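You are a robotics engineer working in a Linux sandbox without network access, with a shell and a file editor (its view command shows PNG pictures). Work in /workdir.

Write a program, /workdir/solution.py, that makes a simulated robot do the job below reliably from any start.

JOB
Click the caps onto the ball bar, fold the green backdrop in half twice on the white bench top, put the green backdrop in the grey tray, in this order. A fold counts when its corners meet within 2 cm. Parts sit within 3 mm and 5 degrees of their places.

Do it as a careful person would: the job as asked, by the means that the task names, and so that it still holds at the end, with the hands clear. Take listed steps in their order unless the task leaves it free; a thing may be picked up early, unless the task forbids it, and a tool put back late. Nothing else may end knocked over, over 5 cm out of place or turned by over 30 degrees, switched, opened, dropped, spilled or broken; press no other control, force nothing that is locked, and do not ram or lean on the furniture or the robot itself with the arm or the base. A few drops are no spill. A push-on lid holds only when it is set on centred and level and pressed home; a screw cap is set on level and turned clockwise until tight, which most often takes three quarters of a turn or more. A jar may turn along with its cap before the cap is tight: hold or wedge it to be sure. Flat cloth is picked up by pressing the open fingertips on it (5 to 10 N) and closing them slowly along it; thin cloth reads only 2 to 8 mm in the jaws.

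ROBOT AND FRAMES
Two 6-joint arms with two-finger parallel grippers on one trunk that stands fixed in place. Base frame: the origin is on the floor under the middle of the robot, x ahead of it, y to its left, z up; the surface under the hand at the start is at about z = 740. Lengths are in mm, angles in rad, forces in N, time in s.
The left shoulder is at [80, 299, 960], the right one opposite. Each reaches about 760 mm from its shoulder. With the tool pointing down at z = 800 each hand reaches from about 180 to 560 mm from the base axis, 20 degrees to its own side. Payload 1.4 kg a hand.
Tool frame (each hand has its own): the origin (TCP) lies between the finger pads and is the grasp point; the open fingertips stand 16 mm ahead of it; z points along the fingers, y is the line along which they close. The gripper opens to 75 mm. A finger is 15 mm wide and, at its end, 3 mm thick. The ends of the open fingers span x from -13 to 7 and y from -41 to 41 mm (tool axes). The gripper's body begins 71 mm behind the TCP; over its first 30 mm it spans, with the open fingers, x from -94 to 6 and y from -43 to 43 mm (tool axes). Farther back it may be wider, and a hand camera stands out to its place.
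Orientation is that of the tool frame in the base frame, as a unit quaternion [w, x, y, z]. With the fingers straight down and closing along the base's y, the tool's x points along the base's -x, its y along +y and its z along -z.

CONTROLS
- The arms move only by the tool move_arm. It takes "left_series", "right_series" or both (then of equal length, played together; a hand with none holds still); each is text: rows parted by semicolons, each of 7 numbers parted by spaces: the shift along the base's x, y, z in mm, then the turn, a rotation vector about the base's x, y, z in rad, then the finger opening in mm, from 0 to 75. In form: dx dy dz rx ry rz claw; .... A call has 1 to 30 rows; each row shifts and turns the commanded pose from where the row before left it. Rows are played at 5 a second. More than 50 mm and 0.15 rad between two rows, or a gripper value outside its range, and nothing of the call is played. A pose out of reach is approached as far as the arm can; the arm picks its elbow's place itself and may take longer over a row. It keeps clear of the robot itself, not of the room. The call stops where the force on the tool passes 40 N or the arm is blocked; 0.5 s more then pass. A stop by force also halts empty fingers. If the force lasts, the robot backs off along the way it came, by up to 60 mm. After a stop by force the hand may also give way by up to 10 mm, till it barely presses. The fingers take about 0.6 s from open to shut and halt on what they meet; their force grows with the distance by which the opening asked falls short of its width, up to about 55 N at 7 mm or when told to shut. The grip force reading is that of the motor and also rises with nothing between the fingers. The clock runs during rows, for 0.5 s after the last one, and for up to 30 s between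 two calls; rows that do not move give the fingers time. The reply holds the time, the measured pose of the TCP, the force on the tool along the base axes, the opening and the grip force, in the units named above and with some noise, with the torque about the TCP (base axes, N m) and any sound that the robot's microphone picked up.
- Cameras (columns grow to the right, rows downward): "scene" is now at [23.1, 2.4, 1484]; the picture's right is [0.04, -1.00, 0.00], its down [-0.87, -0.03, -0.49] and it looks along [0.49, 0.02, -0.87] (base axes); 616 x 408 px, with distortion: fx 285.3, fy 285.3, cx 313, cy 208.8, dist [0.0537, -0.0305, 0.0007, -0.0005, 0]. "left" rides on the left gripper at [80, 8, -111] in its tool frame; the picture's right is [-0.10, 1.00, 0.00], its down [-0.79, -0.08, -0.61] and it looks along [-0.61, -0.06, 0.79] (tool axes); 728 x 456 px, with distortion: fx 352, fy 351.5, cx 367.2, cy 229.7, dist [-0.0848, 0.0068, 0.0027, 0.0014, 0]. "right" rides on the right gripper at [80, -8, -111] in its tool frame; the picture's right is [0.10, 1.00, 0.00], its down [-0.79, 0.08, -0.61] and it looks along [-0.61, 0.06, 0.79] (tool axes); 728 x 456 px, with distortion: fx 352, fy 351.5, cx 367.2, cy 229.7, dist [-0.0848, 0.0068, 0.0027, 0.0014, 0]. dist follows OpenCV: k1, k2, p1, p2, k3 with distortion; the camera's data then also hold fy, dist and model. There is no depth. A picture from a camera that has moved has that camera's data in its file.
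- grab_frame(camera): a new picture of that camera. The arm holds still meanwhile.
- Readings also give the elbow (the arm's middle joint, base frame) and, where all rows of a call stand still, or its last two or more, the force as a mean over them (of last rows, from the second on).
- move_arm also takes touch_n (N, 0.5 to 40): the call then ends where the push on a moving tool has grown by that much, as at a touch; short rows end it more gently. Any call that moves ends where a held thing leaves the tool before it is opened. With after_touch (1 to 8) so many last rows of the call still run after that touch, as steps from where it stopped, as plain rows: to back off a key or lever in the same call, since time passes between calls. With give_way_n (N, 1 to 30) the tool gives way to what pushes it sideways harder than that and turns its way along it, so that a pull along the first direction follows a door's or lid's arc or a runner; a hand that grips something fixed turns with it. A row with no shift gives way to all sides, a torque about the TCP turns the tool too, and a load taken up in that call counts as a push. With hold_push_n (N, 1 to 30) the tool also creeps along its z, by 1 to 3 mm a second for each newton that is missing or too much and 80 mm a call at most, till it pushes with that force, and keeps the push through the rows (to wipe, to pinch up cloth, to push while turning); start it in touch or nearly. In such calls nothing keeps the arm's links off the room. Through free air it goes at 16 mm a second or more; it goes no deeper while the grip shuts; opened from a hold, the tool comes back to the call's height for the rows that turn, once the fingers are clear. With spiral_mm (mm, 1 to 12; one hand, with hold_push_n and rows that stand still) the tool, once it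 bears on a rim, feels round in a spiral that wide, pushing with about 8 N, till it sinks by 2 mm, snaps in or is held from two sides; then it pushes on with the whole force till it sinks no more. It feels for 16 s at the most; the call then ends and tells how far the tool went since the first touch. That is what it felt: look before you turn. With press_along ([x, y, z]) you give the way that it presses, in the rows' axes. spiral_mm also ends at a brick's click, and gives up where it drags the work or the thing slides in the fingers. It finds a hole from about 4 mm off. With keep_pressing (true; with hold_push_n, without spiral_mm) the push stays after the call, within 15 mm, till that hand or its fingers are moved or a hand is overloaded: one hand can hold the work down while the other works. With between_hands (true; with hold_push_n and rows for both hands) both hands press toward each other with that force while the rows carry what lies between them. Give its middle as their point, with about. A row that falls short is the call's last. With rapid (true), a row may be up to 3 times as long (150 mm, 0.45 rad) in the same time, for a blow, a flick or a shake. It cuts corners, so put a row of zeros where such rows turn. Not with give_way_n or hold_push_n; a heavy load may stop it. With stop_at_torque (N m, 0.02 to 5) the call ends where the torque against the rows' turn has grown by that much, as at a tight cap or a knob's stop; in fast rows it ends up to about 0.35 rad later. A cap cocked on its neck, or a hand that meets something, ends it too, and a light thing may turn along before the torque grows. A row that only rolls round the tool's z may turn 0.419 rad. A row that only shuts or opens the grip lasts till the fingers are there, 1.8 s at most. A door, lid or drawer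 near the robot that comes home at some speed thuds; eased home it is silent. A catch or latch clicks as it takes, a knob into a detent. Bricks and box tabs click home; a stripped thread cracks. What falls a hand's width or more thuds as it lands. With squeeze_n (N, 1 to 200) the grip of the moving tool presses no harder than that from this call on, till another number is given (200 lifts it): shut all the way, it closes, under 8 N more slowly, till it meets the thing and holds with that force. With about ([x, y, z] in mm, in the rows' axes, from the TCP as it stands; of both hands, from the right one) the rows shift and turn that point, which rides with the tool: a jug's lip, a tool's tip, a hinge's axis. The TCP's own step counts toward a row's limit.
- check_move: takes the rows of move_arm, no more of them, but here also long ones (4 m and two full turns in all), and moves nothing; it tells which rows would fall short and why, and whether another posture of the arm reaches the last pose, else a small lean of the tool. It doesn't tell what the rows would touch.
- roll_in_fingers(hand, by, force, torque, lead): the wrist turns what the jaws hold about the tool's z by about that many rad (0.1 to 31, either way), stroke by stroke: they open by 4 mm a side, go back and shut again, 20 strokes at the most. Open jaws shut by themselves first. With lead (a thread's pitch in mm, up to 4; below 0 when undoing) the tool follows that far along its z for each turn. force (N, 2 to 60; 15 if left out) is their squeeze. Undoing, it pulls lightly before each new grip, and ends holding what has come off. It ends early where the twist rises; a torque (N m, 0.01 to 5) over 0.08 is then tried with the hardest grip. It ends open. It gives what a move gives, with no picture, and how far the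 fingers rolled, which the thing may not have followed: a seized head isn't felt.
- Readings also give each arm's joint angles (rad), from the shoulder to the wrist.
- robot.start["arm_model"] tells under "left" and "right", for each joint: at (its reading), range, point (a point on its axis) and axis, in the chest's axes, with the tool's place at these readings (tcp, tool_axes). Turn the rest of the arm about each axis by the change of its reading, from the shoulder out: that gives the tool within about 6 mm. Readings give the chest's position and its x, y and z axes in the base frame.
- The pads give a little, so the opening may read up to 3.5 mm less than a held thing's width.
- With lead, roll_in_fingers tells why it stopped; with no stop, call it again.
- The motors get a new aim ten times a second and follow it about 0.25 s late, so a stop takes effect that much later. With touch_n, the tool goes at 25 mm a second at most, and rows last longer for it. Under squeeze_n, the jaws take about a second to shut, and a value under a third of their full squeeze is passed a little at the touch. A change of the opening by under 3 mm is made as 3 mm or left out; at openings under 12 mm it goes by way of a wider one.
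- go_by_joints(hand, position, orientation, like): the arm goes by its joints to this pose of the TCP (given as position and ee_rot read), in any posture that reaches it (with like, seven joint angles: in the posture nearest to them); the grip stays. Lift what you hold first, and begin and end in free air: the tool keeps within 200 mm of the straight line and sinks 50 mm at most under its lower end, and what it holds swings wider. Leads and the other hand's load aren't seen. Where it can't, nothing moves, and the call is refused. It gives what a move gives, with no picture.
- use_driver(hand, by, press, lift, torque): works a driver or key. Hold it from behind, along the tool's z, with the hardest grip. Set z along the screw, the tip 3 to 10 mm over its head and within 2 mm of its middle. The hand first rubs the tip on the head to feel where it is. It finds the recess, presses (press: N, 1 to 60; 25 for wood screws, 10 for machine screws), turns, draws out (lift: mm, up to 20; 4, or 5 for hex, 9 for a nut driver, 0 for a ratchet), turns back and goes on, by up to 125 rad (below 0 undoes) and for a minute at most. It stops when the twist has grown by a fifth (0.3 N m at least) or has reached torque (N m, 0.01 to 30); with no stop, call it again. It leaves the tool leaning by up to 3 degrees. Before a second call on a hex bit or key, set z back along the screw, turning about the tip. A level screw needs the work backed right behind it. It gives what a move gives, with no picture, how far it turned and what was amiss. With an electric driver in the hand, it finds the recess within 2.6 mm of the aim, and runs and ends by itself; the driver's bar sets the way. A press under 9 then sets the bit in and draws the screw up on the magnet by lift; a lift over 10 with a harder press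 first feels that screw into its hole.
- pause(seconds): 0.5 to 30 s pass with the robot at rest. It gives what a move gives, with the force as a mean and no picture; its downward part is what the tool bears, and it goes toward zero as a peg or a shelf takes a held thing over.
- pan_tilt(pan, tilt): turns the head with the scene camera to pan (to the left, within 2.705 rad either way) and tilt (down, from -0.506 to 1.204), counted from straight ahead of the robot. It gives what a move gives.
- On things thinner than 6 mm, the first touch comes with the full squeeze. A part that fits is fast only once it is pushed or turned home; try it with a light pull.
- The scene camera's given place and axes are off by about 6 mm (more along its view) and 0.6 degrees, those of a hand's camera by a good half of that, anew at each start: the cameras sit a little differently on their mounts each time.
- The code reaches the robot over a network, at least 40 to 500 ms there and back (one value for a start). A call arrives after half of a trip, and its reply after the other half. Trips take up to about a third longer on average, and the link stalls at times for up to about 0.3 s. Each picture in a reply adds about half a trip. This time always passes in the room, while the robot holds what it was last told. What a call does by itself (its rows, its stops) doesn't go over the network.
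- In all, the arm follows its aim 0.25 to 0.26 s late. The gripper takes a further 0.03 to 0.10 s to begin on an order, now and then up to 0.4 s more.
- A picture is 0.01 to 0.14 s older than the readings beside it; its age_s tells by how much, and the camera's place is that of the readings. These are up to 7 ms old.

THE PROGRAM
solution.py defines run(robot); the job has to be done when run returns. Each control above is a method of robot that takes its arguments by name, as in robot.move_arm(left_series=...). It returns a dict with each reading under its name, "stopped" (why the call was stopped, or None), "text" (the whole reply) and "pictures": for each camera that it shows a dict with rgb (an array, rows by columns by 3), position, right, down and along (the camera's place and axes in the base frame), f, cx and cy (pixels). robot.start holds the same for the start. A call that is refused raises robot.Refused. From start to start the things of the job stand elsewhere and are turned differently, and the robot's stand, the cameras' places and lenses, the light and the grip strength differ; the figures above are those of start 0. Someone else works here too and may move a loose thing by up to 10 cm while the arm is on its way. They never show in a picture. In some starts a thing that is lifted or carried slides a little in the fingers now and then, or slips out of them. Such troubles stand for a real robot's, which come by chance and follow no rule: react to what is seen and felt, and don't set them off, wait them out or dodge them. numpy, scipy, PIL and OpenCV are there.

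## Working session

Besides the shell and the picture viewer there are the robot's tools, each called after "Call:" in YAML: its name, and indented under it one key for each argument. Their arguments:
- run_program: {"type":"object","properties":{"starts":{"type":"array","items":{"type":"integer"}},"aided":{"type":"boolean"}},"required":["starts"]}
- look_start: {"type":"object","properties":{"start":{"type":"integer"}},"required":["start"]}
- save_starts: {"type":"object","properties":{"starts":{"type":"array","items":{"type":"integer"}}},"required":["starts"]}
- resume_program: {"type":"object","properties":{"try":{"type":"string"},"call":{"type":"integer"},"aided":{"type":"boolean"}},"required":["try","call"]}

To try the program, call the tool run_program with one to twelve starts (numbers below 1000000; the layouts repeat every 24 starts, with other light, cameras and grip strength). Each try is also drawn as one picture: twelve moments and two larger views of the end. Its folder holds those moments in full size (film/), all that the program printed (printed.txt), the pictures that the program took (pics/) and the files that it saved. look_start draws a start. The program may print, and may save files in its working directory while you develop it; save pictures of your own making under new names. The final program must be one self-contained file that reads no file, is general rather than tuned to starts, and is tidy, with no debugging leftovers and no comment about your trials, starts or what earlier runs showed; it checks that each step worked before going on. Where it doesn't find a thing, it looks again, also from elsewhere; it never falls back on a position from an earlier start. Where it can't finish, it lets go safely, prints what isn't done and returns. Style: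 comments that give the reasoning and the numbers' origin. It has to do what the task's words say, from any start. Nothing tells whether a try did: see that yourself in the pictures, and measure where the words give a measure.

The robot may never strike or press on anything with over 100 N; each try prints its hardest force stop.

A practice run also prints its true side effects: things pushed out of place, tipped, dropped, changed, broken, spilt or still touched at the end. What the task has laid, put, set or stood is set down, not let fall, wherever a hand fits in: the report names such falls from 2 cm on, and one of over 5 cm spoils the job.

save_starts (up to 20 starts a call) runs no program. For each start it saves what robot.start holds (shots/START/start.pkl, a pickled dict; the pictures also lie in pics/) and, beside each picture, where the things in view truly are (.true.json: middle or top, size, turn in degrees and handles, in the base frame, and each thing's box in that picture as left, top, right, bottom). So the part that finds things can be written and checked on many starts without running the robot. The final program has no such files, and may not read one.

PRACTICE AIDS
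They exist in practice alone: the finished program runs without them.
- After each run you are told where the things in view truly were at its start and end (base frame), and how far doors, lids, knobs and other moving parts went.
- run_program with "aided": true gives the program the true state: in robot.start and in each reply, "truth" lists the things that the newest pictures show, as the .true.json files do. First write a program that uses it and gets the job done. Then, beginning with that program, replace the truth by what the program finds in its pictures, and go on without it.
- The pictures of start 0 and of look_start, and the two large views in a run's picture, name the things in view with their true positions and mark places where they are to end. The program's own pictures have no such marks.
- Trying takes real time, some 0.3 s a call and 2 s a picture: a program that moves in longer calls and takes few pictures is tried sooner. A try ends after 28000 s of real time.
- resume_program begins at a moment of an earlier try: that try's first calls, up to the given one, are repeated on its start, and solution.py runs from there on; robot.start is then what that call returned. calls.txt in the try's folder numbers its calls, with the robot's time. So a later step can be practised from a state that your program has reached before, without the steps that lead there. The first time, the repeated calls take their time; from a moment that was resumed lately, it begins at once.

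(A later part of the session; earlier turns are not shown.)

View /workdir/v/a.png

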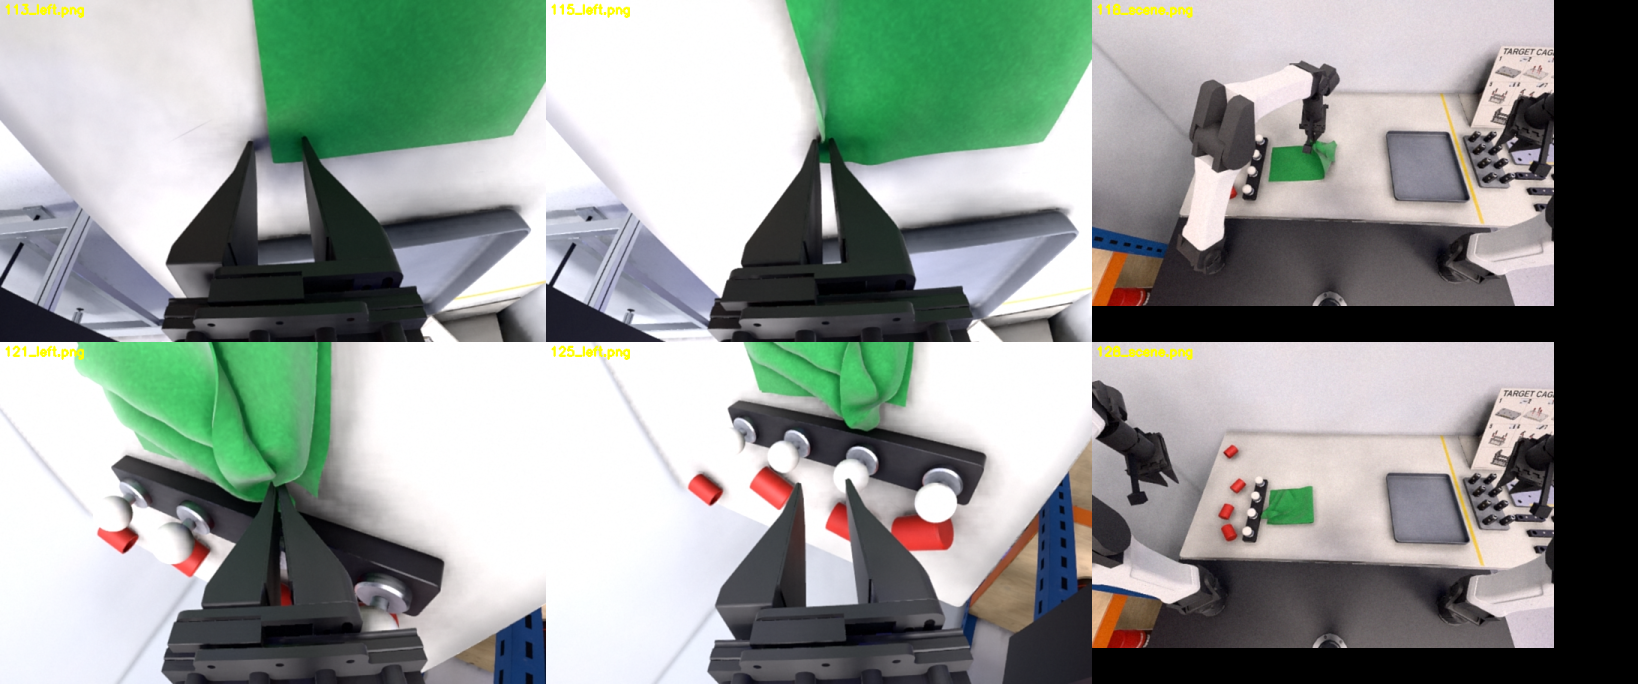

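```bash
cd /workdir; ls; wc -l src/*.py xdev.py x2*.py
```

```text
__pycache__
build.py
cams.pkl
cnt
crop.py
dev.py
fing.pkl
fitcam.py
fiterr.py
fiterr0.py
fiterr2.py
fitfing.py
fitgeo.py
k0.py
kin.py
lay.py
lg.sh
lib.py
mont.py
pics
plan.py
runs
s2.sh
shots
show.sh
sn.sh
solution.py
src
start0
t1.py
t10.py
t11.py
t12.py
t2.py
t3.py
t4.py
t5.py
t6.py
t7.py
t8.py
t9.py
tab.py
v
vis.py
x1.py
x10.py
x11.py
x12.py
x13.py
x14.py
x15.py
x16.py
x17.py
x18.py
x19.py
x2.py
x20.py
x21.py
x22.py
x23.py
x24.py
x25.py
x26.py
x27.py
x28.py
x3.py
x4.py
x5.py
x6.py
x7.py
x8.py
x9.py
xdev.py
  141 src/a_base.py
  499 src/b_vision.py
  192 src/c_motion.py
  213 xdev.py
   23 x2.py
   21 x20.py
   31 x21.py
   20 x22.py
   15 x23.py
   22 x24.py
   18 x25.py
   22 x26.py
   21 x27.py
   15 x28.py
 1253 total
```

```bash
cd /workdir; cat src/a_base.py src/c_motion.py
```

```text
import cv2
import numpy as np
from scipy.spatial.transform import Rotation

# --------------------------------------------------------------------------------------
# Geometry. Lengths are in mm, angles in rad, and a pose is a pair (position, 3x3 axes).
# --------------------------------------------------------------------------------------

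BENCH_Z = 740.0
UP = np.array([0.0, 0.0, 1.0])
SIDE = {"left": 1.0, "right": -1.0}
DEG = np.pi / 180


class Failure(Exception):
    """A step of the job cannot be finished."""


def unit(v):
    v = np.asarray(v, float)
    return v / (np.linalg.norm(v, axis=-1, keepdims=True) + 1e-12)


def turn(rotvec):
    return Rotation.from_rotvec(rotvec).as_matrix()


def turn_between(start, end):
    """The rotation vector, in base axes, that takes the axes `start` to `end`."""
    return Rotation.from_matrix(end @ start.T).as_rotvec()


def turn_about(axis, angle):
    c, s = np.cos(angle), np.sin(angle)
    i, j = (axis + 1) % 3, (axis + 2) % 3
    m = np.eye(3)
    m[i, i], m[i, j], m[j, i], m[j, j] = c, -s, s, c
    return m


def level(angle):
    """The horizontal unit vector with this heading."""
    return np.array([np.cos(angle), np.sin(angle), 0.0])


def heading(v):
    return np.arctan2(v[1], v[0])


def tool_axes(yaw=0.0, lean=0.0, side=0.0):
    """Fingers down and closing along y, then leaned to the left, leaned forward and yawed."""
    return turn_about(2, yaw) @ turn_about(1, -lean) @ turn_about(0, side) @ np.diag([-1.0, 1, -1])


def shifted(pose, step):
    return pose[0] + step, pose[1]


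def blend(a, b, t):
    return a[0] + t * (b[0] - a[0]), turn(t * turn_between(a[1], b[1])) @ a[1]


def cylinder(centre, axis, radius, length, count=40):
    """Points on the two end circles of a cylinder."""
    u = unit(np.cross(axis, [0.31, 0.52, 0.8]))
    a = np.linspace(0, 2 * np.pi, count, endpoint=False)[:, None]
    ring = centre + radius * (np.cos(a) * u + np.sin(a) * np.cross(axis, u))
    return np.vstack([ring + axis * length / 2, ring - axis * length / 2])


def grid(*values):
    """All combinations of the values, one to a row."""
    return np.stack(np.meshgrid(*values, indexing="ij"), -1).reshape(-1, len(values)).astype(float)


def slopes(function, x, step):
    """A function's value at x and its Jacobian by forward differences."""
    value = function(x)
    return value, np.array([(function(x + d) - value) / h for d, h in zip(np.diag(step), step)]).T


# --------------------------------------------------------------------------------------
# Kinematics. The link lengths and joint ranges are those of robot.start["arm_model"];
# its third, fixed joint is left out.
# --------------------------------------------------------------------------------------

UPPER_ARM = 264.0
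FOREARM = np.array([245.0, 0.0, 60.0])
WRIST_LINK = 74.0
HAND_LINK = np.array([44.0, 0.0, 166.3])  # wrist centre to TCP, in tool axes
FLANGE_TO_TOOL = np.array([[0, 0, 1.0], [0, 1, 0], [-1, 0, 0]])
JOINT_LOW = np.array([-2.583, -1.536, 0.035, -1.536, 0.035, -2.059])
JOINT_HIGH = np.array([3.019, 2.059, 3.054, 1.536, 3.107, 2.059])
JOINT_MIDDLE = np.array([0.0, 0.4, 1.5, 1.1, 1.57, 0.0])


def arm_root(hand):
    return np.array([60.0, 300.0 * SIDE[hand], 960.0])


def arm_chain(hand, q):
    """A point on each joint's axis, the axes, and the tool's pose."""
    s = SIDE[hand]
    r = turn_about(2, -s * q[0])
    across = r[:, 1]
    shoulder = arm_root(hand) + 20 * r[:, 0]
    r = r @ turn_about(1, q[1])
    elbow = shoulder + UPPER_ARM * r[:, 2]
    r = r @ turn_about(1, q[2] - np.pi / 2)
    pitch = elbow + r @ FOREARM
    r = r @ turn_about(1, q[3])
    wrist = pitch + WRIST_LINK * r[:, 0]
    tool = r @ turn_about(2, s * (q[4] - np.pi / 2)) @ turn_about(0, -s * q[5]) @ FLANGE_TO_TOOL
    points = np.array([arm_root(hand), shoulder, elbow, pitch, wrist, wrist])
    axes = np.array([-s * UP, across, across, across, s * r[:, 2], -s * tool[:, 2]])
    return points, axes, (wrist + tool @ HAND_LINK, tool)


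def forward(hand, q):
    return arm_chain(hand, q)[2]


def inverse(hand, position, axes):
    """Elbow-up joint angles for one pose or many, and the reach left over (mm)."""
    s = SIDE[hand]
    w = position - axes @ HAND_LINK - arm_root(hand)
    azimuth = np.arctan2(w[..., 1], w[..., 0])
    c, n = np.cos(azimuth)[..., None], np.sin(azimuth)[..., None]
    outward = c * axes[..., 0, :] + n * axes[..., 1, :]
    sideways = c * axes[..., 1, :] - n * axes[..., 0, :]
    yaw = np.arcsin(np.clip(sideways[..., 2], -1, 1))
    roll = np.arctan2(sideways[..., 0], sideways[..., 1])
    pitch = np.pi / 2 + np.arctan2(-outward[..., 2], -axes[..., 2, 2])
    u = np.hypot(w[..., 0], w[..., 1]) - 20 - WRIST_LINK * np.cos(pitch)
    v = w[..., 2] + WRIST_LINK * np.sin(pitch)
    a, b = UPPER_ARM, np.linalg.norm(FOREARM)
    bend = np.arccos(np.clip((u * u + v * v - a * a - b * b) / (2 * a * b), -1, 1))
    shoulder = np.arctan2(u, v) - np.arctan2(b * np.sin(bend), a + b * np.cos(bend))
    elbow = bend + np.arctan2(FOREARM[2], FOREARM[0])
    q = [-s * azimuth, shoulder, elbow, pitch - shoulder - elbow + np.pi / 2, np.pi / 2 + s * yaw, -s * roll]
    return np.stack(q, -1), a + b - np.hypot(u, v)


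# --------------------------------------------------------------------------------------
# Motion
# --------------------------------------------------------------------------------------

# A joint stops this far short of its command (measured in slow sweeps), so every
# command leads the wanted angle by that much in the direction of travel.
FRICTION_BAND = np.array([0.42, 1.2, 1.15, 1.15, 1.1, 0.72]) * DEG
STIFFNESS = np.array([80, 80, 80, 10, 10, 10]) * 1000.0  # N mm/rad, from pressing on the bench
ROW_SHIFT, ROW_TURN = 48.0, 0.145  # just inside move_arm's limits for a row
OPEN = 75.0


class Stopped(Exception):
    """A move was cut short by force, or fell short of its pose."""


class Arm:
    """One arm's readings, and what it was last told."""

    def __init__(self, hand, calibration, reply):
        self.hand, self.calibration = hand, calibration
        self.read(reply)
        self.goal = self.q  # the motor angles wanted
        self.lead = np.zeros(6)  # the command's lead over them
        self.told = forward(hand, self.q)  # move_arm's rows count from this pose
        self.adrift = False  # True while `told` is only a guess
        self.opening = OPEN

    def read(self, reply):
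        self.q = np.delete(np.array(reply[self.hand + "_joint angles"], float), 2)
        self.width = float(reply[self.hand + "_grip_width"])
        self.force = np.array(reply[self.hand + "_wrist_force"], float)

    @property
    def pull(self):
        """For each joint, from -1 to 1, which way its motor pulls."""
        return np.clip((self.goal + self.lead - self.q) / (0.65 * FRICTION_BAND), -1, 1)

    @property
    def pose(self):
        """Where the tool truly is."""
        return self.calibration.tool_pose(self.hand, self.q, self.pull)

    @property
    def target(self):
        """Where the tool is meant to be."""
        return self.calibration.tool_pose(self.hand, self.goal, np.clip(self.lead / FRICTION_BAND, -1, 1))

    def angles(self, pose):
        return self.calibration.motor_angles(self.hand, pose)[0]

    def give(self, force):
        """How far the commands must lead the joints for the tool to push with this force."""
        points, axes, (tip, _) = arm_chain(self.hand, self.goal)
        return np.cross(axes, tip - points) @ force / STIFFNESS

    def rows_to(self, command, opening):
        """The rows that take the commanded pose to these joint angles."""
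        pose = forward(self.hand, command)
        shift, spin = pose[0] - self.told[0], turn_between(self.told[1], pose[1])
        self.told, self.opening = pose, opening
        return np.r_[shift, spin, opening]

    def step_to(self, q, opening, extra=0.0):
        """The row for one step of a path; `extra` is added to the command, to push."""
        self.lead = np.clip(self.lead + 8 * (q - self.goal), -FRICTION_BAND, FRICTION_BAND)
        self.goal = q
        return self.rows_to(q + self.lead + extra, opening)


class Rig:
    """Moves the arms in true coordinates and takes calibrated pictures."""

    def __init__(self, robot):
        self.robot = robot
        self.calibration = Calibration()
        self.arms = {hand: Arm(hand, self.calibration, robot.start) for hand in SIDE}
        self.reply = robot.start

    def note(self, reply):
        self.reply = reply
        for arm in self.arms.values():
            arm.read(reply)
        return reply

    def play(self, rows, **options):
        """Plays {hand: rows} together, splitting rows that are too long for move_arm."""
        count = max(len(series) for series in rows.values())
        table = np.array([list(series) + [np.r_[np.zeros(6), series[-1][6]]] * (count - len(series))
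                          for series in rows.values()])
        size = np.maximum(np.linalg.norm(table[..., :3], axis=2) / ROW_SHIFT,
                          np.linalg.norm(table[..., 3:6], axis=2) / ROW_TURN)
        parts = np.maximum(np.ceil(size.max(0)), 1).astype(int)
        table[..., :6] /= parts[:, None]
        table = np.repeat(table, parts, axis=1)
        for first in range(0, table.shape[1], 30):
            series = {hand + "_series": "; ".join(" ".join(f"{v:.5f}" for v in row) for row in part[first:first + 30])
                      for hand, part in zip(rows, table)}
            self.note(self.robot.move_arm(**series, **options))
            if self.reply["stopped"] or "out of reach" in self.reply["text"]:
                # The robot has changed the commanded pose to about where the arm got to.
                for arm in (self.arms[hand] for hand in rows):
                    arm.lead = arm.lead * ("now the measured one" not in self.reply["text"])
                    arm.goal, arm.told, arm.adrift = arm.q, forward(arm.hand, arm.q + arm.lead), True
                raise Stopped(self.reply["stopped"] or "a pose was out of reach")

    def anchor(self, hand):
        """Makes the commanded pose known again; go_by_joints is the one absolute command."""
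        arm = self.arms[hand]
        if arm.adrift:
            position, axes = forward(hand, arm.q)
            try:
                reply = self.robot.go_by_joints(
                    hand=hand, position=position.tolist(), like=np.insert(arm.q, 2, 0).tolist(),
                    orientation=np.roll(Rotation.from_matrix(axes).as_quat(), 1).tolist())
            except self.robot.Refused:
                return
            arm.goal, arm.lead, arm.told, arm.adrift = arm.q, np.zeros(6), (position, axes), bool(reply["stopped"])
            self.note(reply)

    def follow(self, paths, opening=None, **options):
        """Follows {hand: motor angles for each row}."""
        self.play({hand: [self.arms[hand].step_to(q, self.arms[hand].opening if opening is None else opening)
                          for q in path] for hand, path in paths.items()}, **options)

    def line_path(self, hand, poses, step, start=None):
        """Motor angles along straight lines through these poses, `step` mm to a row."""
        arm, path = self.arms[hand], []
        here = arm.target if start is None else start
        for pose in poses:
            size = max(np.linalg.norm(pose[0] - here[0]), 300 * np.linalg.norm(turn_between(here[1], pose[1])))
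            count = int(size / step) + 1
            path += [arm.angles(blend(here, pose, (k + 1) / count)) for k in range(count)]
            here = pose
        return path

    def line(self, hand, *poses, step=25.0, opening=None, **options):
        path = self.line_path(hand, poses, step)
        self.follow({hand: path + path[-1:]}, opening, **options)

    def joint_path(self, start, end):
        count = int(np.max(np.abs(end - start) / [0.07, 0.08, 0.08, 0.1, 0.12, 0.12])) + 1
        return list(np.linspace(start, end, count + 1)[1:])

    def swing(self, goals, opening=None):
        """Moves in joint space to {hand: motor angles}."""
        for hand in goals:
            self.anchor(hand)
        self.follow({hand: self.joint_path(self.arms[hand].goal, q) + [q] for hand, q in goals.items()}, opening)

    def settle(self, hand, pose=None, within=0.8, tries=4):
        """Trims each joint's command until the tool is at the pose. Gives the miss in mm."""
        arm = self.arms[hand]
        pose = arm.target if pose is None else pose
        for attempt in range(tries + 1):
            now = arm.pose
            miss = max(np.linalg.norm(pose[0] - now[0]), 80 * np.linalg.norm(turn_between(now[1], pose[1])))
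            if miss < within or attempt == tries:
                return miss
            goal = self.calibration.motor_angles(hand, pose, arm.pull)[0]
            error, held = goal - arm.q, arm.goal + arm.lead - arm.q
            # A joint that has to go on is pulled that much harder; one that has to
            # go back must first cross its friction band.
            onward = error * held > 0.6 * FRICTION_BAND * np.abs(error)
            lead = np.where(onward, held, 0.9 * FRICTION_BAND * np.sign(error))
            lead = np.where(np.abs(error) < 0.06 * DEG, held - error, lead)
            arm.goal, arm.lead = goal, np.clip(lead, -1.8 * FRICTION_BAND, 1.8 * FRICTION_BAND)
            self.play({hand: [arm.rows_to(arm.goal + arm.lead, arm.opening), np.r_[np.zeros(6), arm.opening]]})

    def grip(self, openings, rows=3, **options):
        for hand, opening in openings.items():
            self.arms[hand].opening = opening
        self.play({hand: [np.r_[np.zeros(6), opening]] * rows for hand, opening in openings.items()}, **options)

    def as_view(self, camera, picture):
        view = View(camera, picture)
        if camera in SIDE:
            arm = self.arms[camera]
            offset, facing = nominal_mount(camera)
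            axes = view.read_pose[1] @ facing.T  # the camera's data have more digits than the readings
            view.q, view.pull = inverse(camera, view.read_pose[0] - axes @ offset, axes)[0], arm.pull
            view.hidden = view.cover(gripper_parts(arm.width), self.calibration.mount[camera], 4)
        view.pose = self.calibration.camera_pose(view)
        return view

    def look(self, camera):
        reply = self.robot.grab_frame(camera=camera)
        view = self.as_view(camera, reply["pictures"][camera])
        view.truth = reply.get("truth")  #DEV
        return view
```

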